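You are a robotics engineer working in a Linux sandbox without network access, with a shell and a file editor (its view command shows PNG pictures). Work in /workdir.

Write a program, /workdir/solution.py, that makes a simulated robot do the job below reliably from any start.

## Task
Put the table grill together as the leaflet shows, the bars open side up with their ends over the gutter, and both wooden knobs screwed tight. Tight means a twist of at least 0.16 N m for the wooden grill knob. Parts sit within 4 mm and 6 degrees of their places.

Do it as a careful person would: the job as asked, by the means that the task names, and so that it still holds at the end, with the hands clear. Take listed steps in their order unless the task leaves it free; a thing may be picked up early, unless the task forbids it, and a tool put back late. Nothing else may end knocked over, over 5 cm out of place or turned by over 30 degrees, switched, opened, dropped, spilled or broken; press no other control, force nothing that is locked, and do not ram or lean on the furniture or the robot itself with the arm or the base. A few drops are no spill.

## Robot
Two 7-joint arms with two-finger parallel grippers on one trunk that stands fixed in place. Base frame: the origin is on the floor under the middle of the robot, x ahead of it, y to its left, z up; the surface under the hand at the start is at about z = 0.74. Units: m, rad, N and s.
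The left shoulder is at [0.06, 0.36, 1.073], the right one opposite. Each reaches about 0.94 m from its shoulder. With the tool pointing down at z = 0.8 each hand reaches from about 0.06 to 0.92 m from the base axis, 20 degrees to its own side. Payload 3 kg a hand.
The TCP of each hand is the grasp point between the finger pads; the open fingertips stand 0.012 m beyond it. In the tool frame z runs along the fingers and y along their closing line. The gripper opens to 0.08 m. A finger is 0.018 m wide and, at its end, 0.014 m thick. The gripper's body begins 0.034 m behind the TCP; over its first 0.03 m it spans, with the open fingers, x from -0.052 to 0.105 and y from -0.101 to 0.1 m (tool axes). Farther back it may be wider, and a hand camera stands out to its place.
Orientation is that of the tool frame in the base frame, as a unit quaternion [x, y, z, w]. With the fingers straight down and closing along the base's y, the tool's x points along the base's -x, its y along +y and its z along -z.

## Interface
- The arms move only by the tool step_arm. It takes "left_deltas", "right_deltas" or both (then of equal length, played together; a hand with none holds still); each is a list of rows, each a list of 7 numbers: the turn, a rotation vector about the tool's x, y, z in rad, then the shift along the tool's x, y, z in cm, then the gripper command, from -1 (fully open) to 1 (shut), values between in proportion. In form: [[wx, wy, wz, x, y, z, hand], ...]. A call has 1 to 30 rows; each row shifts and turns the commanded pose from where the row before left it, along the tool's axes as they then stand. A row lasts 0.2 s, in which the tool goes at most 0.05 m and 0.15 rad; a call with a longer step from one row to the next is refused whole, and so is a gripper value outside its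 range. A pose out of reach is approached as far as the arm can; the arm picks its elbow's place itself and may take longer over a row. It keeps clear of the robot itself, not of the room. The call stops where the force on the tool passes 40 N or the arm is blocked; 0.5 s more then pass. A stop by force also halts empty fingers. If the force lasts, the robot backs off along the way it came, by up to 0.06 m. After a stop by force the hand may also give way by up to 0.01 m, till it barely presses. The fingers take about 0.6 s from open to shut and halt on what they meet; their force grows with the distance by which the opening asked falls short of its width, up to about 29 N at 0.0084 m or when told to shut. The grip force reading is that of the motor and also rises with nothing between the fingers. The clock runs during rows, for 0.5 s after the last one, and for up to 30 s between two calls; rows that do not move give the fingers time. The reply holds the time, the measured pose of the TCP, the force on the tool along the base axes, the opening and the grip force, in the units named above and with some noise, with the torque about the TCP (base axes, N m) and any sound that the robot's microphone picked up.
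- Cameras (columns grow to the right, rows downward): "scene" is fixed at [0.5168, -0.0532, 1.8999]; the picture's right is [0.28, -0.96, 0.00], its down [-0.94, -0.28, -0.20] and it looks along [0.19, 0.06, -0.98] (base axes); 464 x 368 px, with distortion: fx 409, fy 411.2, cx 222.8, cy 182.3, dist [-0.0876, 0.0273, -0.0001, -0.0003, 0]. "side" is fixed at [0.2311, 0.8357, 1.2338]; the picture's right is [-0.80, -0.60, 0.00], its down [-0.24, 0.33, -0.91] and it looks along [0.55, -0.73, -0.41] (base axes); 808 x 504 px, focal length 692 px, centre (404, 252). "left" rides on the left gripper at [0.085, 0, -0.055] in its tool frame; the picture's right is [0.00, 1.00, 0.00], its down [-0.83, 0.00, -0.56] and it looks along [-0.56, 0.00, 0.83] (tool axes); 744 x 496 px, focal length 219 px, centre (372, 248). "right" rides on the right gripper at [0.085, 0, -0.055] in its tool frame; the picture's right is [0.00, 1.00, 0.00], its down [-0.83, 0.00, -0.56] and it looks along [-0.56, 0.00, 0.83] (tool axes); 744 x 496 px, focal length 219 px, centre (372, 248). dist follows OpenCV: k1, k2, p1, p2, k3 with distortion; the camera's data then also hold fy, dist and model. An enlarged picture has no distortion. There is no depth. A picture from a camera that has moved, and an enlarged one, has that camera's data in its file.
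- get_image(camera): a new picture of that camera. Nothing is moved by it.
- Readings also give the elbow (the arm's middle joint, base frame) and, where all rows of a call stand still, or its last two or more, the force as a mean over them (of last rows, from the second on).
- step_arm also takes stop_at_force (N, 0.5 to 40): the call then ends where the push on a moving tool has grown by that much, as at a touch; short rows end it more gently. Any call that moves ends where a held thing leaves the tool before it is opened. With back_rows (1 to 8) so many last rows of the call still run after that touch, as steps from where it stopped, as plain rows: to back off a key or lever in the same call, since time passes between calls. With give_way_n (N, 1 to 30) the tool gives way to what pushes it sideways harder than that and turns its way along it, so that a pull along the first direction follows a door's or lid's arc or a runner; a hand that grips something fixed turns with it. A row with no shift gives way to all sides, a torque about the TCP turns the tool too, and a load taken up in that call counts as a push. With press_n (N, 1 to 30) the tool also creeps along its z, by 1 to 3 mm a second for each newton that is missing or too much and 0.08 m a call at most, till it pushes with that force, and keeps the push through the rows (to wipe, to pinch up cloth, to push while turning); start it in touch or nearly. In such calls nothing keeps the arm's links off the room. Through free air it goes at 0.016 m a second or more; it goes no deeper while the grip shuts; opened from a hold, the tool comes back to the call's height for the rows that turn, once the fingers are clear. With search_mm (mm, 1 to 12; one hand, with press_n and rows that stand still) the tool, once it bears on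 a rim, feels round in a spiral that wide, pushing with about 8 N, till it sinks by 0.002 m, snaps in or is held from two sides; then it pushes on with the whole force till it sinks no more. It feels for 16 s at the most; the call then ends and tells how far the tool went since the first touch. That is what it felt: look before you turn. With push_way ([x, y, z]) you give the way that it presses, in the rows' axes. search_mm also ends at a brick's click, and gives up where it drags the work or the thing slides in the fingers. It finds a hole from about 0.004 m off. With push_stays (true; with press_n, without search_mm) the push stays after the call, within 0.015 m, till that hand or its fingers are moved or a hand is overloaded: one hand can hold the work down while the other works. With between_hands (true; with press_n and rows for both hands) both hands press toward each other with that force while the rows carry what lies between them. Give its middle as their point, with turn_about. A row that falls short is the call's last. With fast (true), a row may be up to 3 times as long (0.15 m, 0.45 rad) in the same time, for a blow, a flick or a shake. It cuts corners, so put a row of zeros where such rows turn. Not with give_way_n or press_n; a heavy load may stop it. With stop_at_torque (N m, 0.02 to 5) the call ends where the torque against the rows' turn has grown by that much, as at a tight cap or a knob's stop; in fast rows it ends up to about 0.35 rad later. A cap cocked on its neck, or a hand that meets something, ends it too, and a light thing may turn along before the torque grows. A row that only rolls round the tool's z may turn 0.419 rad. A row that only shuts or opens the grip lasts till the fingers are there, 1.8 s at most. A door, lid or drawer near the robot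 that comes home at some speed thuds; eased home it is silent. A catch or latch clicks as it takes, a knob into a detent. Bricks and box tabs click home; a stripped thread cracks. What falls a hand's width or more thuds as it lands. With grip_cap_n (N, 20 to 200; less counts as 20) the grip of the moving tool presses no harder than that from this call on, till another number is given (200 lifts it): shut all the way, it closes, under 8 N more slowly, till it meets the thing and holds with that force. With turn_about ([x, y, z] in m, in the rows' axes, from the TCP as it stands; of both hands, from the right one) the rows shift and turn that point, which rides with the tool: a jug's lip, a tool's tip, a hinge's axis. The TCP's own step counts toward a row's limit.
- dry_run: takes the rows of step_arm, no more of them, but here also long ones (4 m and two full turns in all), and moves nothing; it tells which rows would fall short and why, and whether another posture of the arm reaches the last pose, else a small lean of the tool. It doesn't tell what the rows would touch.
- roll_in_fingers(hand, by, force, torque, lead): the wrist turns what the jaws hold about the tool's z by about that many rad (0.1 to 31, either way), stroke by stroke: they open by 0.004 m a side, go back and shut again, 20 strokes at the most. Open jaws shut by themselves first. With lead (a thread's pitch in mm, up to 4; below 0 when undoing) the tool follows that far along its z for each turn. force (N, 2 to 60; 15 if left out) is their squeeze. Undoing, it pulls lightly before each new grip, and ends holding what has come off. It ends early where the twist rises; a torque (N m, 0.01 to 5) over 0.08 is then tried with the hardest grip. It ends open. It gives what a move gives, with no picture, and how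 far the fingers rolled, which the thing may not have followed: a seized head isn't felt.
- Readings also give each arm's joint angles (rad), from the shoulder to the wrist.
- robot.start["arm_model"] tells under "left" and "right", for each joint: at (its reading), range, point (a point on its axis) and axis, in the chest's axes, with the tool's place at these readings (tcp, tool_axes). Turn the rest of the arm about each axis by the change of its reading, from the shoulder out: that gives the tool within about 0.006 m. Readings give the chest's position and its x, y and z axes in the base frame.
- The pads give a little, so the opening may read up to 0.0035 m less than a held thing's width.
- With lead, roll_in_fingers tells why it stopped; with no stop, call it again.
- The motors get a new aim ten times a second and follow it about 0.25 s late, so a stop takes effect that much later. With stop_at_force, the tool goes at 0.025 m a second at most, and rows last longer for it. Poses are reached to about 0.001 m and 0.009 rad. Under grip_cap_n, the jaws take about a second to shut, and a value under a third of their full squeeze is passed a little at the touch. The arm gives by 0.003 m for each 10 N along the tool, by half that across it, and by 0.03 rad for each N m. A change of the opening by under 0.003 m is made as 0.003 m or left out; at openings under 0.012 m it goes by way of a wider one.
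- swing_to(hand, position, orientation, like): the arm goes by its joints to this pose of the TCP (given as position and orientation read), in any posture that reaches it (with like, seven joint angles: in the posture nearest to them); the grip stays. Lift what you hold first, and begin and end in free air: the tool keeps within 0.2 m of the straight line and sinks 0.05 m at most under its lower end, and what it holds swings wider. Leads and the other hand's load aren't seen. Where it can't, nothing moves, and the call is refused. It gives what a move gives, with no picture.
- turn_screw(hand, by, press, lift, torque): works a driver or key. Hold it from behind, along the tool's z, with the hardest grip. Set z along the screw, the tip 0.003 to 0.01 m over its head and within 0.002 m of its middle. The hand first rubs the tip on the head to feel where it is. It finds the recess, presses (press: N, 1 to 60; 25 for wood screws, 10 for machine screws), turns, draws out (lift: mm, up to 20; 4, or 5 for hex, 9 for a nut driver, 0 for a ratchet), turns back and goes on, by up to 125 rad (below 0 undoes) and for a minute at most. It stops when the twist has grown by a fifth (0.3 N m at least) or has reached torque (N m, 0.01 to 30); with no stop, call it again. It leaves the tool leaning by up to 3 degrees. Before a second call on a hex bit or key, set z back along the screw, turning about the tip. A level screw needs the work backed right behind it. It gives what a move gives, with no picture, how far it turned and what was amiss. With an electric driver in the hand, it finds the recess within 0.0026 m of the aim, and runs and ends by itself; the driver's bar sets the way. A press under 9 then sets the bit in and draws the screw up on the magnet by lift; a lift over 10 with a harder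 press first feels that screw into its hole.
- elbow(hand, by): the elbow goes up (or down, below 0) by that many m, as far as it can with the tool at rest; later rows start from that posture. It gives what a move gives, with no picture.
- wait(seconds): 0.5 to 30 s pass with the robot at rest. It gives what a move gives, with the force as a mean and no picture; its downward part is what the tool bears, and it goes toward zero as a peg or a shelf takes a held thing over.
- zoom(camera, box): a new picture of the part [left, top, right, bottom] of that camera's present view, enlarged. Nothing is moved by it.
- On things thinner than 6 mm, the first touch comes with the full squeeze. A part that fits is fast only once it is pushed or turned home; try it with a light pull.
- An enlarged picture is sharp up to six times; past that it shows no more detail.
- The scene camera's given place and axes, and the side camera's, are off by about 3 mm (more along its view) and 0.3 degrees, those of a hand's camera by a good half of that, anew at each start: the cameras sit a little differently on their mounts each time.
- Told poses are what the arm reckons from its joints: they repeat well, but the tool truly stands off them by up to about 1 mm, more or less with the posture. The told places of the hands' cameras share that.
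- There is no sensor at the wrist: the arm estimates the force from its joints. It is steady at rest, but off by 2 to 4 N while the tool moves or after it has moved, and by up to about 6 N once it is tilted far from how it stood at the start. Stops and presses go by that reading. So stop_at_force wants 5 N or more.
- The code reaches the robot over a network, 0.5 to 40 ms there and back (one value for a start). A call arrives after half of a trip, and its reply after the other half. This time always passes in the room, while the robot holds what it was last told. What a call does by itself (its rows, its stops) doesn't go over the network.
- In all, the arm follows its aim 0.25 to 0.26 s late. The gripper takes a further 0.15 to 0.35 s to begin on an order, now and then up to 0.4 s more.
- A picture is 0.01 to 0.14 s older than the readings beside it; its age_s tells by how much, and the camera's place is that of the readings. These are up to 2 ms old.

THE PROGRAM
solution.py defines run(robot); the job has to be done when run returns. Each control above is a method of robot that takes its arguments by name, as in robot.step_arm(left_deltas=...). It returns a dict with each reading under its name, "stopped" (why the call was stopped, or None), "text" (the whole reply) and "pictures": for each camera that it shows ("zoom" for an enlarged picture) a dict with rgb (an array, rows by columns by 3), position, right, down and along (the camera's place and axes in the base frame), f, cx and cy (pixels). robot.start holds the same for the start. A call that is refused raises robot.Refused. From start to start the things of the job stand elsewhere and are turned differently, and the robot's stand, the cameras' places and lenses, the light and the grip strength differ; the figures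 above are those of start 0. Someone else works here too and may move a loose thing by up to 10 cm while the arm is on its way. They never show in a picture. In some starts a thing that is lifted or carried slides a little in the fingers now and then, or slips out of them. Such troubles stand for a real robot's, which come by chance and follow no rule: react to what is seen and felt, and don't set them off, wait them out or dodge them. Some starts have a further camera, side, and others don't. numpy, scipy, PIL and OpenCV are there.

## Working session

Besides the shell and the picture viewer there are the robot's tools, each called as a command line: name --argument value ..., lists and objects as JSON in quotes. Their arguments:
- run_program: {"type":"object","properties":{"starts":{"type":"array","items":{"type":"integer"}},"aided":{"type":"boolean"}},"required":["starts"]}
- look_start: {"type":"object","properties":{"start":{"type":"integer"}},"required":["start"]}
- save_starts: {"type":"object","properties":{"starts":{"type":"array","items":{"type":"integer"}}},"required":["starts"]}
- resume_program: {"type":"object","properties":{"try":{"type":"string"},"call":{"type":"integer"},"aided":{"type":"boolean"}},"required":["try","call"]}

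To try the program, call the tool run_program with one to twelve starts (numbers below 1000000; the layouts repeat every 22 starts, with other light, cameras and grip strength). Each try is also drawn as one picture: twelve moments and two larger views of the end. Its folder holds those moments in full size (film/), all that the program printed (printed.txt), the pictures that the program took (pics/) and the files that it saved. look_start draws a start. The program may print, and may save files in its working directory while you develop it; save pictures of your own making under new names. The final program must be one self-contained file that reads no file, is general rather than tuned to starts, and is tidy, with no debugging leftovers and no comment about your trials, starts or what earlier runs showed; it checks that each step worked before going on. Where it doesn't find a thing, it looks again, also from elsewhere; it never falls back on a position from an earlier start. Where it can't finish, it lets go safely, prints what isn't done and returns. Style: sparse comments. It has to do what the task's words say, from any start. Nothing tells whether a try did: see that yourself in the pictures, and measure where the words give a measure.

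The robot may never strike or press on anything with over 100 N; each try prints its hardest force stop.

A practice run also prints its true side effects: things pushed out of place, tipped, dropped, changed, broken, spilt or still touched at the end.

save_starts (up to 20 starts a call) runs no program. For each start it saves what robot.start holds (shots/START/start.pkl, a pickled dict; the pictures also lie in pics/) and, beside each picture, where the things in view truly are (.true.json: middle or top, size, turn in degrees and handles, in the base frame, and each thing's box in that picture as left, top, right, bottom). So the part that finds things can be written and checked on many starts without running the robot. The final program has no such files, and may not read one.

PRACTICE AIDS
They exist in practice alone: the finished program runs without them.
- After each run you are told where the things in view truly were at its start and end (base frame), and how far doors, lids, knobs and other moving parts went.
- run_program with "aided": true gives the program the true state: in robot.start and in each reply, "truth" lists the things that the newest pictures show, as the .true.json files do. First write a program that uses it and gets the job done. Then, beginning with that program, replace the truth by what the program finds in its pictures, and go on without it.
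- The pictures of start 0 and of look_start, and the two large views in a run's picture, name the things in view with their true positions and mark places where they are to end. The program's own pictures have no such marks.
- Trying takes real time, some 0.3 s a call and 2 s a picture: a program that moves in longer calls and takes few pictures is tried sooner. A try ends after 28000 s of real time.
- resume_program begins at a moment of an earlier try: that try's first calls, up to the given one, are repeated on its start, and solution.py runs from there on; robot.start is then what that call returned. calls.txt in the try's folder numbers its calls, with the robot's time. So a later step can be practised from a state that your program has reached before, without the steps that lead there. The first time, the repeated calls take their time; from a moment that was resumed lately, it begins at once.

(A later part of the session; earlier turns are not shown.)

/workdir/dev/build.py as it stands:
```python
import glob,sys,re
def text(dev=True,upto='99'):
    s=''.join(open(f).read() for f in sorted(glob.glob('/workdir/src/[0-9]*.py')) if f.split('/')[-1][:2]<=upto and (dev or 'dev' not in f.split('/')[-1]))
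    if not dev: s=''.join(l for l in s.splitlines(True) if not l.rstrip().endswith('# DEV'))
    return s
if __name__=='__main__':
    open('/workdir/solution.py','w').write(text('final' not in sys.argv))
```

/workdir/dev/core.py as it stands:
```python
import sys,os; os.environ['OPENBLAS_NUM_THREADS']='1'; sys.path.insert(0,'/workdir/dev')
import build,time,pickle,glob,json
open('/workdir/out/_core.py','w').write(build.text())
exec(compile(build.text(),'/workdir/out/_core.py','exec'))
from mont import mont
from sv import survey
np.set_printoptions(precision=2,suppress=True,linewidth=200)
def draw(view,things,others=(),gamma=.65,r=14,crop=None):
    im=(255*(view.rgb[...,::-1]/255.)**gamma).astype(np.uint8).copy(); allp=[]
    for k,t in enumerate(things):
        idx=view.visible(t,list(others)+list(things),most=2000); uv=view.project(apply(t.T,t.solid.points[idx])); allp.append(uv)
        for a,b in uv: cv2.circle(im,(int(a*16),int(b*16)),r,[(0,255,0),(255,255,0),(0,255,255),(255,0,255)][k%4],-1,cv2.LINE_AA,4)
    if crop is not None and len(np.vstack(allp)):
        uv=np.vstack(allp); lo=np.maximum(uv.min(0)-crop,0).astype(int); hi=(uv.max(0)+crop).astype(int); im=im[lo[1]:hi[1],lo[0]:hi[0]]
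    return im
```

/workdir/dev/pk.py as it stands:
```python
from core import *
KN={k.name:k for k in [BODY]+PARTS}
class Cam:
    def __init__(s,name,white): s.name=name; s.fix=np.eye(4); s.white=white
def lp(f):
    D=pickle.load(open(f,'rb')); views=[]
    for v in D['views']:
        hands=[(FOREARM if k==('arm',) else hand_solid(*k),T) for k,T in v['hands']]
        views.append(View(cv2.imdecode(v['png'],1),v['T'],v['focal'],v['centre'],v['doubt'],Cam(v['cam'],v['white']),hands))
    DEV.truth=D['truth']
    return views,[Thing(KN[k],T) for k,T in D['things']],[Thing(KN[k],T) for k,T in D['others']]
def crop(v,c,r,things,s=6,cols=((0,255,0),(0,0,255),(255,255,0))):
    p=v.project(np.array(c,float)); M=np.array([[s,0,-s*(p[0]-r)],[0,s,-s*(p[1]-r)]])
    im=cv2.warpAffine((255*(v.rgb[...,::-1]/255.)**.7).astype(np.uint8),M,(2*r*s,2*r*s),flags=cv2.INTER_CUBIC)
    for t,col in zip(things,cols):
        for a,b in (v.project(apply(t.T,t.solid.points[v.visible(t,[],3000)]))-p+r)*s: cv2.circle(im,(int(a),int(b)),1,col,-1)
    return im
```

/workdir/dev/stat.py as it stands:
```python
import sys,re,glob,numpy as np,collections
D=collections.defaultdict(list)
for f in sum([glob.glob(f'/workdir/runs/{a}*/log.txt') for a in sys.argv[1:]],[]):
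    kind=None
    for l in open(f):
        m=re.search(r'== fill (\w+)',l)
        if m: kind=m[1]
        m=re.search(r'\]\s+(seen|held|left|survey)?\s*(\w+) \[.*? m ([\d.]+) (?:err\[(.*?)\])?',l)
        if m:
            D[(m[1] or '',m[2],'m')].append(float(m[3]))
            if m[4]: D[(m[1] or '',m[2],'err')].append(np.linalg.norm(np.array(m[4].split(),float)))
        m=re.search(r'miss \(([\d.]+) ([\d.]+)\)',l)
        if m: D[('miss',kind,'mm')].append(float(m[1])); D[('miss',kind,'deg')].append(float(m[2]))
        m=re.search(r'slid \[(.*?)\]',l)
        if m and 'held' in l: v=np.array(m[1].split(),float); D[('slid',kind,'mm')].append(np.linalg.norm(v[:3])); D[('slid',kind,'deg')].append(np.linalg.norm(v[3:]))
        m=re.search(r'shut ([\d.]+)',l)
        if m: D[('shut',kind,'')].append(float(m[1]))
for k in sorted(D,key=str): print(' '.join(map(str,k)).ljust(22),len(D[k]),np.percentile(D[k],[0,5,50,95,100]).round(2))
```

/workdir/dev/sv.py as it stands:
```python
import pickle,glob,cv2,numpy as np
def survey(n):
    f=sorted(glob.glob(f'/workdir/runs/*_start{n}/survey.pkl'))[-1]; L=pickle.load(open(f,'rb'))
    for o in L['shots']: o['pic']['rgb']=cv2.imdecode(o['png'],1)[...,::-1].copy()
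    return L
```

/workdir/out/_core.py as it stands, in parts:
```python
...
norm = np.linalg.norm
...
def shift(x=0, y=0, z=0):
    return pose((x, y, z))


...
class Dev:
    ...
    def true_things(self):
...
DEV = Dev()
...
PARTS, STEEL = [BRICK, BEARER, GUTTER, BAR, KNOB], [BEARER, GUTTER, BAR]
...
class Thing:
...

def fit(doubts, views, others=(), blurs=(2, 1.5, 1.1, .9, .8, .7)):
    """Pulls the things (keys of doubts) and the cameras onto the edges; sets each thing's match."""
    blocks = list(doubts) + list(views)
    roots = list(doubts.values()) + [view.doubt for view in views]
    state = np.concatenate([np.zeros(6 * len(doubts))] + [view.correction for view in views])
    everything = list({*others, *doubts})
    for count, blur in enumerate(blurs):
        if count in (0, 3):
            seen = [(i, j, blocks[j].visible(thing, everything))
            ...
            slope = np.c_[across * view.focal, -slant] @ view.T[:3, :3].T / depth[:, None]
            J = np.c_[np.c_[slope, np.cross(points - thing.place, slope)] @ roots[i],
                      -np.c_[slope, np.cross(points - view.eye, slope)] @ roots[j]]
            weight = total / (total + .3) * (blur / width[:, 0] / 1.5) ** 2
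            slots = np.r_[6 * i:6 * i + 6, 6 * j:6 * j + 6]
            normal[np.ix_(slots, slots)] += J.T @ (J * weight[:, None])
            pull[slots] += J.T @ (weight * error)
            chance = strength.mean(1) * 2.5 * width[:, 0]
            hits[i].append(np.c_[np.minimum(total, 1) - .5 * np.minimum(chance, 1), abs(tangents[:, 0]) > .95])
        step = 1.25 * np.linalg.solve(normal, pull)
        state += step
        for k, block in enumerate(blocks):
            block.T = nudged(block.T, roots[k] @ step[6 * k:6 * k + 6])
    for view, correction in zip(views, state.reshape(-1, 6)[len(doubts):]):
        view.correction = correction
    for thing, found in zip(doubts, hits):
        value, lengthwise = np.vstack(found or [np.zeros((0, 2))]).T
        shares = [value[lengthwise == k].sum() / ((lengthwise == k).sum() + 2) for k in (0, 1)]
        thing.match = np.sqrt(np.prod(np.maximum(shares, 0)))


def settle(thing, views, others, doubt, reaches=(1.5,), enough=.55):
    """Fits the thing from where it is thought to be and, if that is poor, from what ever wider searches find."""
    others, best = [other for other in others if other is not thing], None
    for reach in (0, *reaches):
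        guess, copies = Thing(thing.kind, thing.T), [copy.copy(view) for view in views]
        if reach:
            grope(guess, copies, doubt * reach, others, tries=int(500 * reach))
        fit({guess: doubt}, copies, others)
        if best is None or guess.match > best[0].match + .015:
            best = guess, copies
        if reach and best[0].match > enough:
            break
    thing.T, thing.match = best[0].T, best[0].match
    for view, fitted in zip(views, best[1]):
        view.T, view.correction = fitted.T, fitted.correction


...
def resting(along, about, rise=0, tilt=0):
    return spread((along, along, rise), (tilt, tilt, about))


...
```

```bash
cd /workdir/dev; python3 stat.py 016 018 022 | grep -E "(held|left|seen).*err"; cat > t_w.py <<'E'
from pk import *
import re,inspect
DEV.quiet=True
src=build.text()
i=src.index('def fit(doubts'); j=src.index('def settle(')
code=src[i:j]
P=float(sys.argv[1])
code=code.replace("abs(tangents[:, 0]) > .95])","abs(tangents[:, 0]) > .95, (view.focal / depth) ** P])").replace("value, lengthwise = np.vstack(found or [np.zeros((0, 2))]).T","value, lengthwise, scale = np.vstack(found or [np.zeros((0, 3))]).T; scale = scale / scale.mean()").replace("[value[lengthwise == k].sum() / ((lengthwise == k).sum() + 2) for k in (0, 1)]","[(value * scale)[lengthwise == k].sum() / (scale[lengthwise == k].sum() + 2) for k in (0, 1)]")
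import core
core.P=P
exec(code,core.__dict__)
R=collections.defaultdict(list); rng=np.random.default_rng(1)
files=sorted(glob.glob('../runs/022_*/d*_left.pkl')+glob.glob('../runs/022_*/d*_held.pkl'))
files=[f for k,f in enumerate(files) if 'start41' in f or k%3==0]
for f in files:
    V,T,O=lp(f); t=T[0]
    if t.kind not in STEEL: continue
    tr=[u for u in DEV.true_things() if u.kind is t.kind]; u=min(tr,key=lambda u:norm(u.place-t.place))
    ax=t.T[:3,0]; e0=(t.place-u.place)@ax
    if norm(T[1].place-DEV.true_things()[0].place)>2.5: continue
    g=Thing(t.kind,t.T@shift(-e0+rng.choice([-2.5,2.5])))
    core.settle(g,V,O+T[1:],resting(1.5,1,1.5,1.5),(1.5,4),t.kind.merit-.08)
    R[t.kind.name,f[-8:-4]].append((abs(e0),abs((g.place-u.place)@ax),g.match))
for k,v in R.items():
    v=np.array(v); print(k,len(v),'run',np.percentile(v[:,0],[50,90,100]),'now',np.percentile(v[:,1],[50,90,100]),(v[:,1]>1.8).sum(),'m',np.percentile(v[:,2],[0,10,50]))
E
(python3 t_w.py 0 > /tmp/w0 2>&1 &  python3 t_w.py 1 > /tmp/w1 2>&1; wait); cat /tmp/w0 /tmp/w1
```

```text
held bar err           282 [0.22 0.42 0.95 1.68 4.34]
held bearer err        96 [0.4  0.46 1.08 2.04 2.34]
held brick err         193 [0.2  0.52 1.34 2.08 3.31]
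held gutter err        53 [0.52 0.71 1.56 4.8  5.3 ]
held knob err          102 [1.0000e-01 5.0000e-01 9.9000e-01 1.8100e+00 1.4192e+02]
left bar err           128 [0.1  0.34 0.81 1.67 3.74]
left bearer err        46 [0.44 0.52 1.16 1.87 2.01]
left brick err         92 [0.2  0.32 1.11 2.12 2.4 ]
left gutter err        22 [0.14 0.44 1.26 1.69 2.2 ]
left knob err          78 [0.22 0.31 1.04 1.8  2.55]
seen bar err           274 [0.2  0.37 0.83 1.53 5.64]
seen bearer err        94 [0.42 0.86 1.54 2.71 3.09]
seen brick err         200 [ 0.28  1.    1.56  2.27 54.67]
seen gutter err        46 [0.36 0.6  1.7  3.18 3.61]
seen knob err          177 [1.0000e-01 3.0000e-01 9.2000e-01 1.8600e+00 4.5404e+02]
('bearer', 'held') 18 run [0.44 0.72 1.03] now [0.43 0.74 1.06] 0 m [0.54 0.56 0.63]
('gutter', 'held') 9 run [0.49 1.12 1.63] now [0.43 1.79 2.03] 1 m [0.48 0.49 0.53]
('bar', 'held') 53 run [0.79 1.29 2.34] now [0.86 1.32 2.47] 1 m [0.39 0.42 0.48]
('bar', 'left') 26 run [0.43 0.97 2.65] now [0.48 1.   2.42] 1 m [0.38 0.4  0.47]
('bearer', 'left') 9 run [0.4  1.19 1.23] now [0.38 1.09 1.23] 0 m [0.63 0.65 0.69]
('gutter', 'left') 4 run [0.79 1.03 1.12] now [0.37 1.2  1.55] 0 m [0.45 0.47 0.51]
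('bearer', 'held') 18 run [0.44 0.72 1.03] now [0.43 0.74 1.06] 0 m [0.56 0.57 0.63]
('gutter', 'held') 9 run [0.49 1.12 1.63] now [0.43 1.79 2.03] 1 m [0.5  0.51 0.54]
('bar', 'held') 53 run [0.79 1.29 2.34] now [0.9  1.45 2.47] 1 m [0.37 0.43 0.51]
('bar', 'left') 26 run [0.43 0.97 2.65] now [0.39 0.87 1.29] 0 m [0.39 0.42 0.48]
('bearer', 'left') 9 run [0.4  1.19 1.23] now [0.38 1.09 1.23] 0 m [0.63 0.66 0.7 ]
('gutter', 'left') 4 run [0.79 1.03 1.12] now [0.57 1.29 1.52] 0 m [0.47 0.47 0.51]
```

```bash
cd /workdir; ls; ls src dev; wc -l src/*; cat dev/build.py; cat dev/ed.py
```

```text
dev
out
pics
runs
shots
solution.py
src
start0
dev:
build.py
core.py
e1.py
e2.py
e3.py
ed.py
ext.py
fit_body.py
fit_body2.py
fit_gut.py
fit_pad.py
fit_parts.py
fitgeo.py
geo0.py
m.jpg
mont.py
o1.txt
off.py
off2.py
pk.py
probe_lib.py
room.png
stat.py
summ.py
summ2.py
sv.py
t.py
t1.py
t2.py
t_find.py
t_len.py
t_plan.py
t_resc.py
t_rev.py
t_station.py
t_w.py
tail_resume.py
tri.py
trk.py
trk2.py

src:
00_head.py
05_dev.py
10_shapes.py
20_vision.py
30_robot.py
40_bench.py
50_plan.py
60_job.py
    85 src/00_head.py
    63 src/05_dev.py
   216 src/10_shapes.py
   370 src/20_vision.py
   263 src/30_robot.py
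   180 src/40_bench.py
   417 src/50_plan.py
   499 src/60_job.py
  2093 total
import glob,sys,re
def text(dev=True,upto='99'):
    s=''.join(open(f).read() for f in sorted(glob.glob('/workdir/src/[0-9]*.py')) if f.split('/')[-1][:2]<=upto and (dev or 'dev' not in f.split('/')[-1]))
    if not dev: s=''.join(l for l in s.splitlines(True) if not l.rstrip().endswith('# DEV'))
    return s
if __name__=='__main__':
    open('/workdir/solution.py','w').write(text('final' not in sys.argv))
def sub(f,a,b):
    f='/workdir/src/'+f; s=open(f).read(); assert s.count(a)==1,(f,a,s.count(a)); open(f,'w').write(s.replace(a,b))
```

```bash
cd /workdir/src; cat 00_head.py 05_dev.py 10_shapes.py 20_vision.py
```

```text
"""Assembles the table grill. Lengths are in mm, angles in degrees, poses are 4 x 4 matrices."""
import collections
import copy
import functools
import itertools

import cv2
import numpy as np
from numpy.lib.stride_tricks import sliding_window_view
from scipy.spatial import ConvexHull
from scipy.spatial.transform import Rotation

cv2.setNumThreads(1)
RANDOM = np.random.default_rng(0)
norm = np.linalg.norm
inv = np.linalg.inv
UP = np.array([0., 0., 1.])
TABLE, TABLE_BACK = 740, 945
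SWING_HEIGHT = TABLE + 270
TIGHT, PITCH = .16, 1.25


# ---------------------------------------------------------------- poses

def pose(place=(0, 0, 0), axes=np.eye(3)):
    T = np.eye(4)
    T[:3, :3], T[:3, 3] = axes, place
    return T


def shift(x=0, y=0, z=0):
    return pose((x, y, z))


def raised(T, height):
    return shift(z=height) @ T


def turn(axis, degrees):
    i, j = {'x': (1, 2), 'y': (2, 0), 'z': (0, 1)}[axis]
    c, s = np.cos(np.radians(degrees)), np.sin(np.radians(degrees))
    T = np.eye(4)
    T[i, i], T[i, j], T[j, i], T[j, j] = c, -s, s, c
    return T


def apply(T, points):
    return points @ T[:3, :3].T + T[:3, 3]


def nudged(T, step):
    """T shifted and turned (in rad) about its own origin, along the base axes."""
    return pose(T[:3, 3] + step[:3], Rotation.from_rotvec(step[3:]).as_matrix() @ T[:3, :3])


def step_between(A, B):
    return np.r_[B[:3, 3] - A[:3, 3], Rotation.from_matrix(B[:3, :3] @ A[:3, :3].T).as_rotvec()]


def gap(A, B):
    step = step_between(A, B)
    return norm(step[:3]), np.degrees(norm(step[3:]))


def heading(direction):
    return np.degrees(np.arctan2(direction[1], direction[0]))


def wrap(degrees):
    return (degrees + 180) % 360 - 180


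def unit(v):
    return v / np.maximum(norm(v, axis=-1, keepdims=True), 1e-9)


def spread(shifts, turns, axes=np.eye(3)):
    """Square root of a pose covariance, from deviations along and about the given axes."""
    root = np.zeros((6, 6))
    root[:3, :3], root[3:, 3:] = axes * shifts, axes * np.radians(turns)
    return root


def grid(low, high, step, z):
    return box(np.arange(low[0], high[0] + 1, step), np.arange(low[1], high[1] + 1, step), [z])


import time, pickle
np.set_printoptions(precision=1, suppress=True, linewidth=200)
class Dev:
    torques = []; truth = None; count = 0; guesses = []; t0 = time.process_time(); w0 = time.time(); quiet = False; now = 0; calls = 0
    def log(self, *a):
        if not self.quiet:
            print('[%d %.0fs]' % (self.calls, self.now), *map(self.fmt, a), file=open('log.txt', 'a'))
    def fmt(self, x):
        if isinstance(x, (float, np.floating)) or isinstance(x, np.ndarray) and x.ndim == 0: return '%.2f' % x
        if isinstance(x, (list, tuple)): return '(' + ' '.join(map(self.fmt, x)) + ')'
        return str(x)
    def called(self, rig, control, arguments, reply):
        self.calls += 1
        self.now = reply.get('time_s', self.now)
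        if reply.get('truth'):
            self.truth = reply['truth']
        extra = [l for l in reply['text'].split('\n') if l.strip() and not l.startswith(('left', 'right', 'chest', 'time', 'truth', 'stops so far'))]
        if control not in ('zoom', 'dry_run') and (extra or reply.get('stopped')):
            self.log('   !', control, (reply.get('stopped') or '').split(';')[0], '|', ' / '.join(e for e in extra if not e.startswith('stopped'))[:400])
    def guess(self, g):
        self.guesses.append(g)
    def true_things(self):
        KN = {'body': BODY, 'brick': BRICK, 'bearer': BEARER, 'gutter': GUTTER, 'bar': BAR, 'knob': KNOB}
        out = []
        for t in self.truth or []:
            k = KN.get(t['name'].split()[-1])
            if not k: continue
            c = np.array(t['centre']) * 1000; y = t['yaw']
            if k is BODY: T = shift(c[0], c[1], 740) @ turn('z', y) @ shift(y=17.5)
            elif k is KNOB: T = shift(*c) @ (turn('z', y + 180) @ turn('y', 90 - t['tilt']) if t['tilt'] > 45 else turn('y', -90))
            else: T = shift(*c) @ turn('z', y + (90 if k in (BAR, BRICK) else 0))
            out.append(Thing(k, T))
        return out
    def err(self, t):
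        c = [u for u in self.true_things() if u.kind is t.kind]
        if not c: return ''
        u = min(c, key=lambda u: norm(u.place - t.place)); d = t.T[:3, 0] @ u.T[:3, 0]
        return 'err%s %.0f' % (t.place - u.place, np.degrees(np.arccos(np.clip(d if t.kind in (BODY, KNOB) else abs(d), -1, 1))))
    def off(self, t):
        c = [norm(u.place - t.place) for u in self.true_things() if u.kind is t.kind]
        return bool(c) and min(c) > 4
    def say(self, t):
        return '%s %s yaw %.1f pitch %.1f roll %.1f m %.2f %s' % (t.kind.name, t.place, heading(t.T[:3, 0]), np.degrees(np.arcsin(t.T[2, 0])), np.degrees(np.arctan2(t.T[2, 1], t.T[2, 2])), t.match, self.err(t))
    def draw(self, view, things, others=()):
        im = (255 * (view.rgb[..., ::-1] / 255.) ** .65).astype(np.uint8).copy()
        for k, t in enumerate(things):
            idx = view.visible(t, list(others) + list(things), most=1200)
            for a, b in view.project(apply(t.T, t.solid.points[idx])):
                cv2.circle(im, (int(a * 16), int(b * 16)), 12, [(0, 255, 0), (255, 255, 0), (0, 255, 255), (255, 0, 255)][k % 4], -1, cv2.LINE_AA, 4)
        return im
    def show(self, tag, views, things, others=()):
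        if self.quiet: return
        t = time.process_time()
        ims = [self.draw(v, things, others) for v in views]
        ims = [cv2.resize(i, None, fx=496 / i.shape[0], fy=496 / i.shape[0]) for i in ims]
        name = '%03d_%s' % (self.calls, tag)
        cv2.imwrite('d' + name + '.jpg', np.hstack(ims), [1, 85])
        pickle.dump(dict(views=[dict(png=cv2.imencode('.png', v.rgb)[1], T=v.T, focal=v.focal, centre=v.centre, doubt=v.doubt, cam=v.camera.name, white=v.camera.white,
                                     hands=[(('arm',) if s is FOREARM else s.key, T) for s, T in v.hands]) for v in views],
                         things=[(t.kind.name, t.T) for t in things], others=[(t.kind.name, t.T) for t in others if t not in things], truth=self.truth), open('d' + name + '.pkl', 'wb'))
DEV = Dev()


# ---------------------------------------------------------------- shapes

def box(x, y, z):
    return np.array(list(itertools.product(x, y, z)), float)


def prism(axis, span, outline):
    return np.array([np.insert(np.array(p, float), axis, s) for s in span for p in outline])


def lathe(profile, x=0, y=0, sides=16):
    angles = np.arange(sides) * 2 * np.pi / sides
    return np.array([[x + r * np.cos(a), y + r * np.sin(a), z] for r, z in profile for a in angles])


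class Solid:
    """A union of convex pieces, with points sampled along its edges."""

    def __init__(self, pieces, step=4, crease=0.9):
        self.corners = np.vstack(pieces)
        self.radius = norm(self.corners, axis=1).max()
        self.low, self.high = self.corners.min(0), self.corners.max(0)
        self.hull = ConvexHull(self.corners).equations
        planes, edges, facets = [], [], []
        for piece in pieces:
            hull = ConvexHull(piece)
            faces = hull.equations
            planes.append(faces[np.unique(faces.round(4), axis=0, return_index=True)[1]])
            facets += zip(piece[hull.simplices], faces[:, :3])
            for face, k in itertools.product(range(len(faces)), range(3)):
                other = hull.neighbors[face, k]
                if other > face and faces[face, :3] @ faces[other, :3] < 0.9999:
                    a, b = piece[np.delete(hull.simplices[face], k)]
                    count = int(np.ceil(norm(b - a) / step))
                    edges += [[a + (b - a) * (i + .5) / count, unit(b - a), faces[face, :3], faces[other, :3]]
                              for i in range(count)]
        self.planes = np.vstack(planes).astype(np.float32)
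        self.first = np.cumsum([0] + [len(p) for p in planes[:-1]])
        points, tangents, left, right = np.array(edges).transpose(1, 0, 2)
        smooth = (left * right).sum(1) > crease
        # An edge that is buried, or lies flat in the union's surface, is no edge.
        covered = sum(self.distance(points + .25 * (np.cos(a) * left + np.sin(a) * np.cross(tangents, left))) < 0
                      for a in (np.arange(24) + .5) * np.pi / 12)
        keep = ((covered != 12) | smooth) & (covered < 24)
        self.points, self.tangents, self.left, self.right, self.smooth = (
            a[keep] for a in (points, tangents, left, right, smooth))
        self.glances = {}
        triangles, normals = (np.array(a) for a in zip(*facets))
        area = norm(np.cross(triangles[:, 1] - triangles[:, 0], triangles[:, 2] - triangles[:, 0]), axis=1)
        chosen = RANDOM.choice(len(area), 1000, p=area / area.sum())
        spots = np.einsum('ij,ijk->ik', RANDOM.dirichlet((1.5, 1.5, 1.5), len(chosen)), triangles[chosen])
        outside = self.distance(spots + .2 * normals[chosen]) > 0
        self.spots, self.normals = spots[outside], normals[chosen][outside]

    def distance(self, points):
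        heights = points.astype(np.float32) @ self.planes[:, :3].T + self.planes[:, 3]
        return np.maximum.reduceat(heights, self.first, axis=1).min(1)

    def nearest(self, points, most):
        points = points[((points > self.low - most) & (points < self.high + most)).all(1)]
        return min(most, self.distance(points).min()) if len(points) else most

    def hides(self, eye, points, margin=-0.15):
        start = self.planes[:, :3] @ eye.astype(np.float32) + self.planes[:, 3] - np.float32(margin)
        rate = (points - eye).astype(np.float32) @ self.planes[:, :3].T
        cross = -start / np.where(rate == 0, np.float32(1e-9), rate)
        enter = np.maximum.reduceat(np.where(rate < 0, cross, 0), self.first, axis=1)
        leave = np.minimum.reduceat(np.where(rate >= 0, cross, 1), self.first, axis=1)
        return (np.maximum(enter, 0) < np.minimum(leave, 1)).any(1)

    def outline(self, eye, stride=1):
        sight = eye - self.points
        left, right = (sight * self.left).sum(1) > 0, (sight * self.right).sum(1) > 0
        index = np.flatnonzero(np.where(self.smooth, left != right, left | right))[::stride]
        return index[~self.hides(eye, self.points[index])]

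    def top(self, T, count):
        """Points on the faces that look upward in the pose T."""
        return self.spots[self.normals @ T[2, :3] > .6][:count]

    def glance(self, eye, count):
        """A few edge points seen from roughly that side, as many across the long axis as along it."""
        key = tuple(np.round(unit(eye) * 7).astype(int))
        if key not in self.glances:
            self.glances[key] = self.outline(unit(np.array(key, float)) * 700, 1 + len(self.points) // 900)
        index = self.glances[key]
        lengthwise = abs(self.tangents[index, 0]) > .95
        groups = [g for g in (index[lengthwise], index[~lengthwise]) if len(g)]
        return np.concatenate([g[np.linspace(0, len(g) - 1, count // len(groups)).astype(int)] for g in groups])


STUD_U, STUD_TOP, EAR_TOP = 173, 78, 62


def body_pieces():
    """Origin on the table under the middle of the box, x along it, the gutter's brackets toward -y."""
    pieces = [box((-143, 143), (-88, 88), (16, 20))]
    for side in (-1, 1):
        half = [box((140, 143), (-88, 88), (20, 82)),
                box((143, 192), (-20, 20), (59, EAR_TOP)),
                lathe([(4, EAR_TOP), (4, STUD_TOP - 1), (3, STUD_TOP)], STUD_U),
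                box((100, 137), (-123, -88), (42, 46)),
                box((134, 137), (-121, -88), (46, 59)),
                prism(0, (100, 137), [(-119, 46), (-123, 46), (-123, 59), (-122, 59), (-119, 52)])]
        for edge, floor in ((-1, 56), (1, 62)):
            half.append(lathe([(11, 0), (11, 16)], 128, 73 * edge))
            half.append(box((129, 140), (72 * edge - 6.5, 72 * edge + 6.5), (floor - 5.5, floor)))
            for cheek in (-1, 1):
                profile = [(2.5, floor), (6.5, floor), (6.5, 82), (5, 82), (2.5, 75)]
                half.append(prism(0, (129, 140), [(72 * edge + cheek * v, z) for v, z in profile]))
        for pocket, cheek in itertools.product((31.5, 94.5), (-1, 1)):
            profile = [(24, 20), (29, 20), (29, 27), (26, 27)]
            half.append(prism(1, (-45, 45), [(pocket + cheek * u, z) for u, z in profile]))
        pieces += [piece * (side, 1, 1) for piece in half]
        pieces.append(box((-140, 140), (85 * side, 88 * side), (20, 70)))
        profile = [(56.8, 20), (61.3, 20), (61.3, 27), (58.7, 27)]
        pieces.append(prism(0, (-125, 125), [(side * v, z) for v, z in profile]))
    return pieces


def bearer_pieces():
    notches = (np.arange(6) - 2.5) * 42
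    starts = [[(-139, -15), (-139, 15)]] + [[(x, -15), (x, 5), (x + 12.8, 15)] for x in notches]
    ends = [[(x, -15), (x, 5), (x - 12.8, 15)] for x in notches] + [[(139, -15), (139, 15)]]
    return [prism(1, (-2, 2), a + b) for a, b in zip(starts, ends)]


def gutter_pieces():
    outer, inner = ([(-y, z) for y, z in half[::-1]] + half
                    for half in ([(12.5, -11), (14.5, -9), (14.5, 11)], [(12.1, -10), (13.5, -8.6), (13.5, 11)]))
    return ([prism(0, (-132, 132), outer[k:k + 2] + inner[k:k + 2]) for k in range(5)]
            + [prism(0, (129 * side, 132 * side), inner) for side in (-1, 1)])


def bar_pieces():
    flank = [(0, -8.65), (12, .95), (10.5, 1.6), (0, -6.15)]
    wall = [(12, .95), (10.5, 1.6), (10.5, 8.65), (12, 8.65)]
    return [prism(0, (-98, 98), [(side * y, z) for y, z in part]) for side in (-1, 1) for part in (flank, wall)]


def knob_pieces():
    """The axis is x, from the bored neck to the head."""
    profiles = ([(12, -26), (12, -8)], [(12, -8), (16, -.5), (16, 21.5), (11, 26)], [(4.5, -26.3), (4.5, -26)])
    return [lathe(profile, sides=24)[:, [2, 0, 1]] for profile in profiles]


@functools.lru_cache(None)
def hand_solid(opening, camera=True):
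    pieces = [prism(1, (-101, 101), [(-20, -34), (20, -34), (31, -55), (31, -105), (-31, -105), (-31, -55)]),
              box((-52, -30), (-17, 17), (-90, -38)),
              lathe([(46, -105), (46, -260)], sides=8)]
    if camera:
        pieces.append(prism(1, (-16, 16), [(72, -52), (95, -43), (114, -68), (96, -90), (72, -90)]))
        pieces.append(box((30, 80), (-10, 10), (-100, -70)))
    for side in (-1, 1):
        face = opening / 2
        pieces.append(box((-9, 9), (face * side, (face + 14) * side), (-7, 12)))
        flare = [(3, -7), (15, -7), (27, -25), (27, -34), (10, -34)]
        pieces.append(prism(0, (-10, 10), [((face + y) * side, z) for y, z in flare]))
    solid = Solid(pieces, step=7); solid.key = (opening, camera); return solid  # DEV
    return Solid(pieces, step=7)


@functools.lru_cache(None)
def jaw_space(opening):
    return Solid([box((-9, 9), (-opening / 2, opening / 2), (-7, 12))], step=7)


FOREARM = Solid([lathe([(60, -60), (60, 430)], sides=8)], step=40)


class FingerPads:
    """The edges of the open finger pads that the hand's own camera sees."""
< truncated lines 324-472 >
...if len(near):
                seen[near] = ~solid.hides(eye, local[near], margin)
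        return seen

    def visible(self, thing, others, most=500):
        solid = thing.solid
        index = solid.outline(apply(inv(thing.T), self.eye), 1 + len(solid.points) // (3 * most))
        return index[self.shows(apply(thing.T, solid.points[index]), [o for o in others if o is not thing])]

    def colours(self, points):
        pixels = np.clip(self.project(points).round().astype(int), 1, self.size - 2)
        return np.mean([self.rgb[pixels[:, 1] + i, pixels[:, 0] + j] for i, j in np.ndindex(2, 2)], axis=0)

    @property
    def edges(self):
        if not self.maps:
            self.maps['edges'] = thin_edges(self.image)
        return self.maps['edges']

    def edge_maps(self, level):
        if level not in self.maps:
            self.maps[level] = edge_maps(self.edges, 1.2 * 2 ** level, 2 ** level)
        return self.maps[level]

    def edges_near(self, points, tangents, reach):
        """Offsets and strengths of the edges that run beside the model's points, and the pixel normals."""
        pixels = self.project(points)
        along = self.project(points + .1 * tangents) - pixels
        length = norm(along, axis=1) * 10
        along = unit(along)
        normal = along[:, ::-1] * (-1, 1)
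        offsets = np.arange(-reach - 2, reach + 3)
        profile = 0
        for slide in np.linspace(-1, 1, 5):
            spots = (pixels + along * np.minimum(3, 1.5 * length[:, None]) * slide)[:, None]
            spots = (spots + offsets[:, None] * normal[:, None]).astype(np.float32)
            profile = profile + cv2.remap(self.image, spots, None, cv2.INTER_LINEAR, borderMode=cv2.BORDER_REPLICATE)
        change = (profile[:, 2:] - profile[:, :-2]) / 10
        slope = norm(change, axis=2)
        shade = norm(cv2.GaussianBlur(change, (13, 1), 3), axis=2)[:, 1:-1]
        before, here, after = slope[:, :-2], slope[:, 1:-1], slope[:, 2:]
        fine = np.clip(.5 * (before - after) / np.minimum(before - 2 * here + after, -1e-6), -.5, .5)
        strength = edge_strength(here - .8 * shade, .6 * self.noise) * ((here > before) & (here >= after))
        return offsets[2:-2] + fine, strength, normal

    def plan_view(self, low, size, step, height, image=None):
        """The picture as it falls on the level plane at that height; rows run along y."""
        axes = self.T[:3, :3].T
        corner = np.r_[low, height] - self.eye
        camera = np.array([[self.focal, 0, self.centre[0]], [0, self.focal, self.centre[1]], [0, 0, 1]])
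        warp = camera @ np.c_[axes[:, :2] * step, axes @ corner]
        return cv2.warpPerspective(self.image if image is None else image, warp, tuple(map(int, size)),
                                   flags=cv2.INTER_LINEAR | cv2.WARP_INVERSE_MAP)


def balance(tangents):
    """Weights under which the few edges across a part count nearly as much as its long ones."""
    lengthwise = abs(tangents[:, 0]) > .95
    share = lengthwise.mean()
    weights = np.where(lengthwise, 1 / (share + .1), 1 / (1.1 - share))
    return weights / weights.sum()


def grope(thing, views, doubt, others=(), tries=1500):
    """Annealed random search for the pose near the thing's present one that lies best on the edges."""
    solid, start, sights, counts = thing.solid, thing.T, [], []
    for view in views:
        index = view.visible(thing, others)
        if len(index) > 8:
            counts.append(len(index))
            weights = np.cumsum(balance(solid.tangents[index]))
            index = index[np.searchsorted(weights, (np.arange(110) + .5) / 110)]
            sights.append((view, solid.points[index] @ start[:3, :3].T, solid.tangents[index] @ start[:3, :3].T))
    if not sights:
        return
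    reach = norm(doubt[:3], axis=0).max() + .3 * solid.radius * norm(doubt[3:], axis=0).max()
    samples, width = RANDOM.normal(size=(tries, 6)) * 1.3, .45
    while True:
        steps = samples @ doubt.T
        turns = Rotation.from_rotvec(steps[:, 3:]).as_matrix().transpose(0, 2, 1)
        score = -(samples ** 2).sum(1) * .35
        for (view, arms, tangents), count in zip(sights, counts):
            points = arms @ turns + (start[:3, 3] + steps[:, :3])[:, None]
            pixels = view.project(points)
            bins = direction_bins(view.project(points + .1 * tangents @ turns) - pixels)
            blur = .6 * width * reach * view.focal / view.depth(start[:3, 3])
            level = int(np.clip(np.round(np.log2(max(blur, 1) / 1.2)), 0, 3))
            maps = view.edge_maps(level)
            cells = np.clip((pixels + .5) / 2 ** level, 0, np.array(maps.shape[:0:-1]) - 1).astype(int)
            score += maps[bins, cells[..., 1], cells[..., 0]].mean(1) * count / sum(counts)
        best = samples[np.argsort(-score)[:40]]
        if width * reach < .4:
            break
        samples = np.r_[best, np.repeat(best, 12, 0) + RANDOM.normal(size=(480, 6)) * width]
        width *= .65
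    thing.T = nudged(start, doubt @ best[0])


def fit(doubts, views, others=(), blurs=(2, 1.5, 1.1, .9, .8, .7)):
    """Pulls the things (keys of doubts) and the cameras onto the edges; sets each thing's match."""
    blocks = list(doubts) + list(views)
    roots = list(doubts.values()) + [view.doubt for view in views]
    state = np.concatenate([np.zeros(6 * len(doubts))] + [view.correction for view in views])
    everything = list({*others, *doubts})
    for count, blur in enumerate(blurs):
        if count in (0, 3):
            seen = [(i, j, blocks[j].visible(thing, everything))
                    for i, thing in enumerate(doubts) for j in range(len(doubts), len(blocks))]
        normal, pull, hits = np.eye(len(state)), -state, [[] for _ in doubts]
        for i, j, index in seen:
            thing, view = blocks[i], blocks[j]
            if len(index) < 6:
                continue
            points, tangents = apply(thing.T, thing.solid.points[index]), thing.solid.tangents[index]
            depth = view.depth(points)
            width = (blur * np.hypot(1, .35 * view.focal / depth))[:, None]
            offsets, strength, across = view.edges_near(points, tangents @ thing.T[:3, :3].T, int(3 * width.mean()) + 4)
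            votes = strength * np.exp(-(offsets / width) ** 2 / 2)
            total = votes.sum(1)
            error = (votes * offsets).sum(1) / np.maximum(total, 1e-9)
            slant = (across * (view.project(points) - view.centre)).sum(1)
            slope = np.c_[across * view.focal, -slant] @ view.T[:3, :3].T / depth[:, None]
            J = np.c_[np.c_[slope, np.cross(points - thing.place, slope)] @ roots[i],
                      -np.c_[slope, np.cross(points - view.eye, slope)] @ roots[j]]
            weight = total / (total + .3) * (blur / width[:, 0] / 1.5) ** 2
            slots = np.r_[6 * i:6 * i + 6, 6 * j:6 * j + 6]
            normal[np.ix_(slots, slots)] += J.T @ (J * weight[:, None])
            pull[slots] += J.T @ (weight * error)
            chance = strength.mean(1) * 2.5 * width[:, 0]
            hits[i].append(np.c_[np.minimum(total, 1) - .5 * np.minimum(chance, 1), abs(tangents[:, 0]) > .95])
        step = 1.25 * np.linalg.solve(normal, pull)
        state += step
        for k, block in enumerate(blocks):
            block.T = nudged(block.T, roots[k] @ step[6 * k:6 * k + 6])
    for view, correction in zip(views, state.reshape(-1, 6)[len(doubts):]):
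        view.correction = correction
    for thing, found in zip(doubts, hits):
        value, lengthwise = np.vstack(found or [np.zeros((0, 2))]).T
        shares = [value[lengthwise == k].sum() / ((lengthwise == k).sum() + 2) for k in (0, 1)]
        thing.match = np.sqrt(np.prod(np.maximum(shares, 0)))


def settle(thing, views, others, doubt, reaches=(1.5,), enough=.55):
    """Fits the thing from where it is thought to be and, if that is poor, from what ever wider searches find."""
    others, best = [other for other in others if other is not thing], None
    for reach in (0, *reaches):
        guess, copies = Thing(thing.kind, thing.T), [copy.copy(view) for view in views]
        if reach:
            grope(guess, copies, doubt * reach, others, tries=int(500 * reach))
        fit({guess: doubt}, copies, others)
        if best is None or guess.match > best[0].match + .015:
            best = guess, copies
        if reach and best[0].match > enough:
            break
    thing.T, thing.match = best[0].T, best[0].match
    for view, fitted in zip(views, best[1]):
        view.T, view.correction = fitted.T, fitted.correction


def explained(thing, views, others):
    """How much of the pictures' edges the thing accounts for, less what it would by chance."""
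    total = 0
    for view in views:
        index = view.visible(thing, others, 2000)
        ends = thing.solid.points[index, None] + thing.solid.tangents[index, None] * [[-1.5], [1.5]]
        drawn = np.zeros(view.size[::-1], np.uint8)
        cv2.polylines(drawn, (16 * view.project(apply(thing.T, ends))).astype(np.int32), False, 1, 2, shift=4)
        total += (view.edges[0][drawn > 0] - .08).sum() * view.depth(thing.place) / view.focal
    return total


def tinted(thing, views, others=()):
    """How well the thing's upper faces have its colour."""
    points = apply(thing.T, thing.solid.top(thing.T, 120)) + (0, 0, .3)
    shares = [likeness(chroma(view.colours(points[view.shows(points, {thing, *others})])) - view.camera.white, thing.kind.tint)
              for view in views]
    return np.concatenate(shares).sum() / (sum(map(len, shares)) + 1)


def in_line(A, B, length):
    between = inv(A) @ B
    aligned = abs(between[0, 0]) > .98 if length > 50 else between[0, 0] > .9
    return aligned and between[2, 2] > .9 and abs(between[0, 3]) < length and norm(between[1:3, 3]) < 6


class Plan:
    """A view laid out on a level plane, in which resting things are sought at every place and heading."""

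    def __init__(self, view, low, high, height, step, rim=160):
        self.view, self.low, self.high, self.height, self.step = view, np.array(low), np.array(high), height, step
        self.origin = self.low - rim
        size = 2 * np.ceil((self.high + rim - self.origin) / step)
        image = view.plan_view(self.origin - step / 4, size, step / 2, height)
        self.maps = edge_maps(thin_edges(image), 1.5, 2)
        rgb = view.plan_view(self.origin - step / 4, size, step / 2, height, view.rgb)
        self.colours = chroma(cv2.resize(rgb, None, fx=.5, fy=.5, interpolation=cv2.INTER_AREA)) - view.camera.white

    def flatten(self, points):
        eye = self.view.eye
        return (eye + (points - eye) * (self.height - eye[2]) / (points[:, 2:] - eye[2]))[:, :2]

    def scan(self, kind, rest, floor, most, taken=(), tried=(), cell=260):
        """The likeliest poses of that kind lying in that way on a floor of that height."""
        solid, found = kind.solid, []
        free = np.ones(self.colours.shape[:2], np.uint8)
        for thing in taken:
            corners = box((-143, 143), (-88, 88), (20, 70)) if thing.kind is BODY else thing.solid.corners
            corners = (self.flatten(apply(thing.T, corners)) - self.origin) / self.step
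            cv2.fillConvexPoly(free, cv2.convexHull(corners.round().astype(np.int32)), 0)
        counts = np.ceil((self.high - self.low) / cell).astype(int)
        size = np.ceil((self.high - self.low) / counts / self.step).astype(int)
        tinted = (100 * likeness(self.colours, kind.tint) - 50).astype(np.int8)
        windows = sliding_window_view(np.r_[self.maps, tinted[None]] * free.astype(np.int8), size[::-1], (1, 2))
        upright = abs(rest[2, 0]) > .9
        mirrored = kind.twins is END_FOR_END and abs(rest[2, 1]) < .01 or kind is BRICK
        yaws = [0] if upright else np.arange(0, 180 if mirrored else 360, min(12, 90 * self.step / solid.radius))
        for corner in self.low + np.array(list(np.ndindex(*counts))) * size * self.step:
            middle = corner + size * self.step / 2
            best, best_yaw = np.zeros(size[::-1], np.int16), np.zeros(size[::-1], np.float32)
            for yaw in yaws:
                T = shift(*middle, floor) @ turn('z', yaw) @ rest
                index = solid.glance(apply(inv(T), self.view.eye), 64)
                points = apply(T, solid.points[index])
                flat = self.flatten(points)
                bins = direction_bins(self.flatten(points + solid.tangents[index] @ T[:3, :3].T) - flat)
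                top = self.flatten(apply(T, solid.top(T, 32)))
                flat, bins = np.r_[flat, top], np.r_[bins, np.full(len(top), 8)]
                cells = np.round((flat - middle + corner - self.origin) / self.step).astype(int)
                cells = np.clip(cells, 0, np.array(windows.shape[2:0:-1]) - 1)
                score = windows[bins, cells[:, 1], cells[:, 0]].sum(0, dtype=np.int16)
                best_yaw[score > best] = yaw
                np.maximum(best, score, out=best)
            rows, columns = np.nonzero((best == cv2.dilate(best, np.ones((5, 5)))) & (best > 0))
            for k in np.argsort(-best[rows, columns])[:8 * (most + len(tried))]:
                row, column = rows[k], columns[k]
                place = corner + np.array([column, row]) * self.step
                # The template was made for the cell's middle; undo the parallax of being off it.
                rise = (floor + 1.5 * rest[2, 3] - self.height) * (kind is not BODY)
                place = place - (place - middle) * rise / (self.view.eye[2] - self.height)
                found.append((best[row, column] / 64 / 120, shift(*place, floor) @ turn('z', best_yaw[row, column]) @ rest))
        poses = []
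        for _, T in sorted(found, key=lambda pair: -pair[0]):
            if len(poses) < most and not any(in_line(T, other, solid.high[0]) for other in (*poses, *tried)):
                poses.append(T)
        return poses


def stitch(views):
    """One view from enlargements that were taken from the same place."""
    focal = min(view.focal for view in views)
    low = np.min([-v.centre * focal / v.focal for v in views], axis=0)
    high = np.max([(v.size - v.centre) * focal / v.focal for v in views], axis=0)
    size = tuple(map(int, high - low))
    total, weight = np.zeros(size[::-1] + (3,), np.float32), np.zeros(size[::-1], np.float32)
    for view in views:
        scale = focal / view.focal
        warp = np.c_[np.eye(2) * scale, -low - view.centre * scale]
        rows, columns = (np.minimum(np.arange(n), np.arange(n)[::-1]).astype(np.float32) for n in view.size[::-1])
        share = cv2.warpAffine(np.minimum.outer(rows, columns), warp, size)
        total += cv2.warpAffine(view.rgb, warp, size, flags=cv2.INTER_CUBIC) * share[..., None]
        weight += share
    rgb = (total / np.maximum(weight, 1e-3)[..., None] + .5).astype(np.uint8)
    return View(rgb, views[0].T, focal, -low, views[0].doubt, views[0].camera, views[0].hands)
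```

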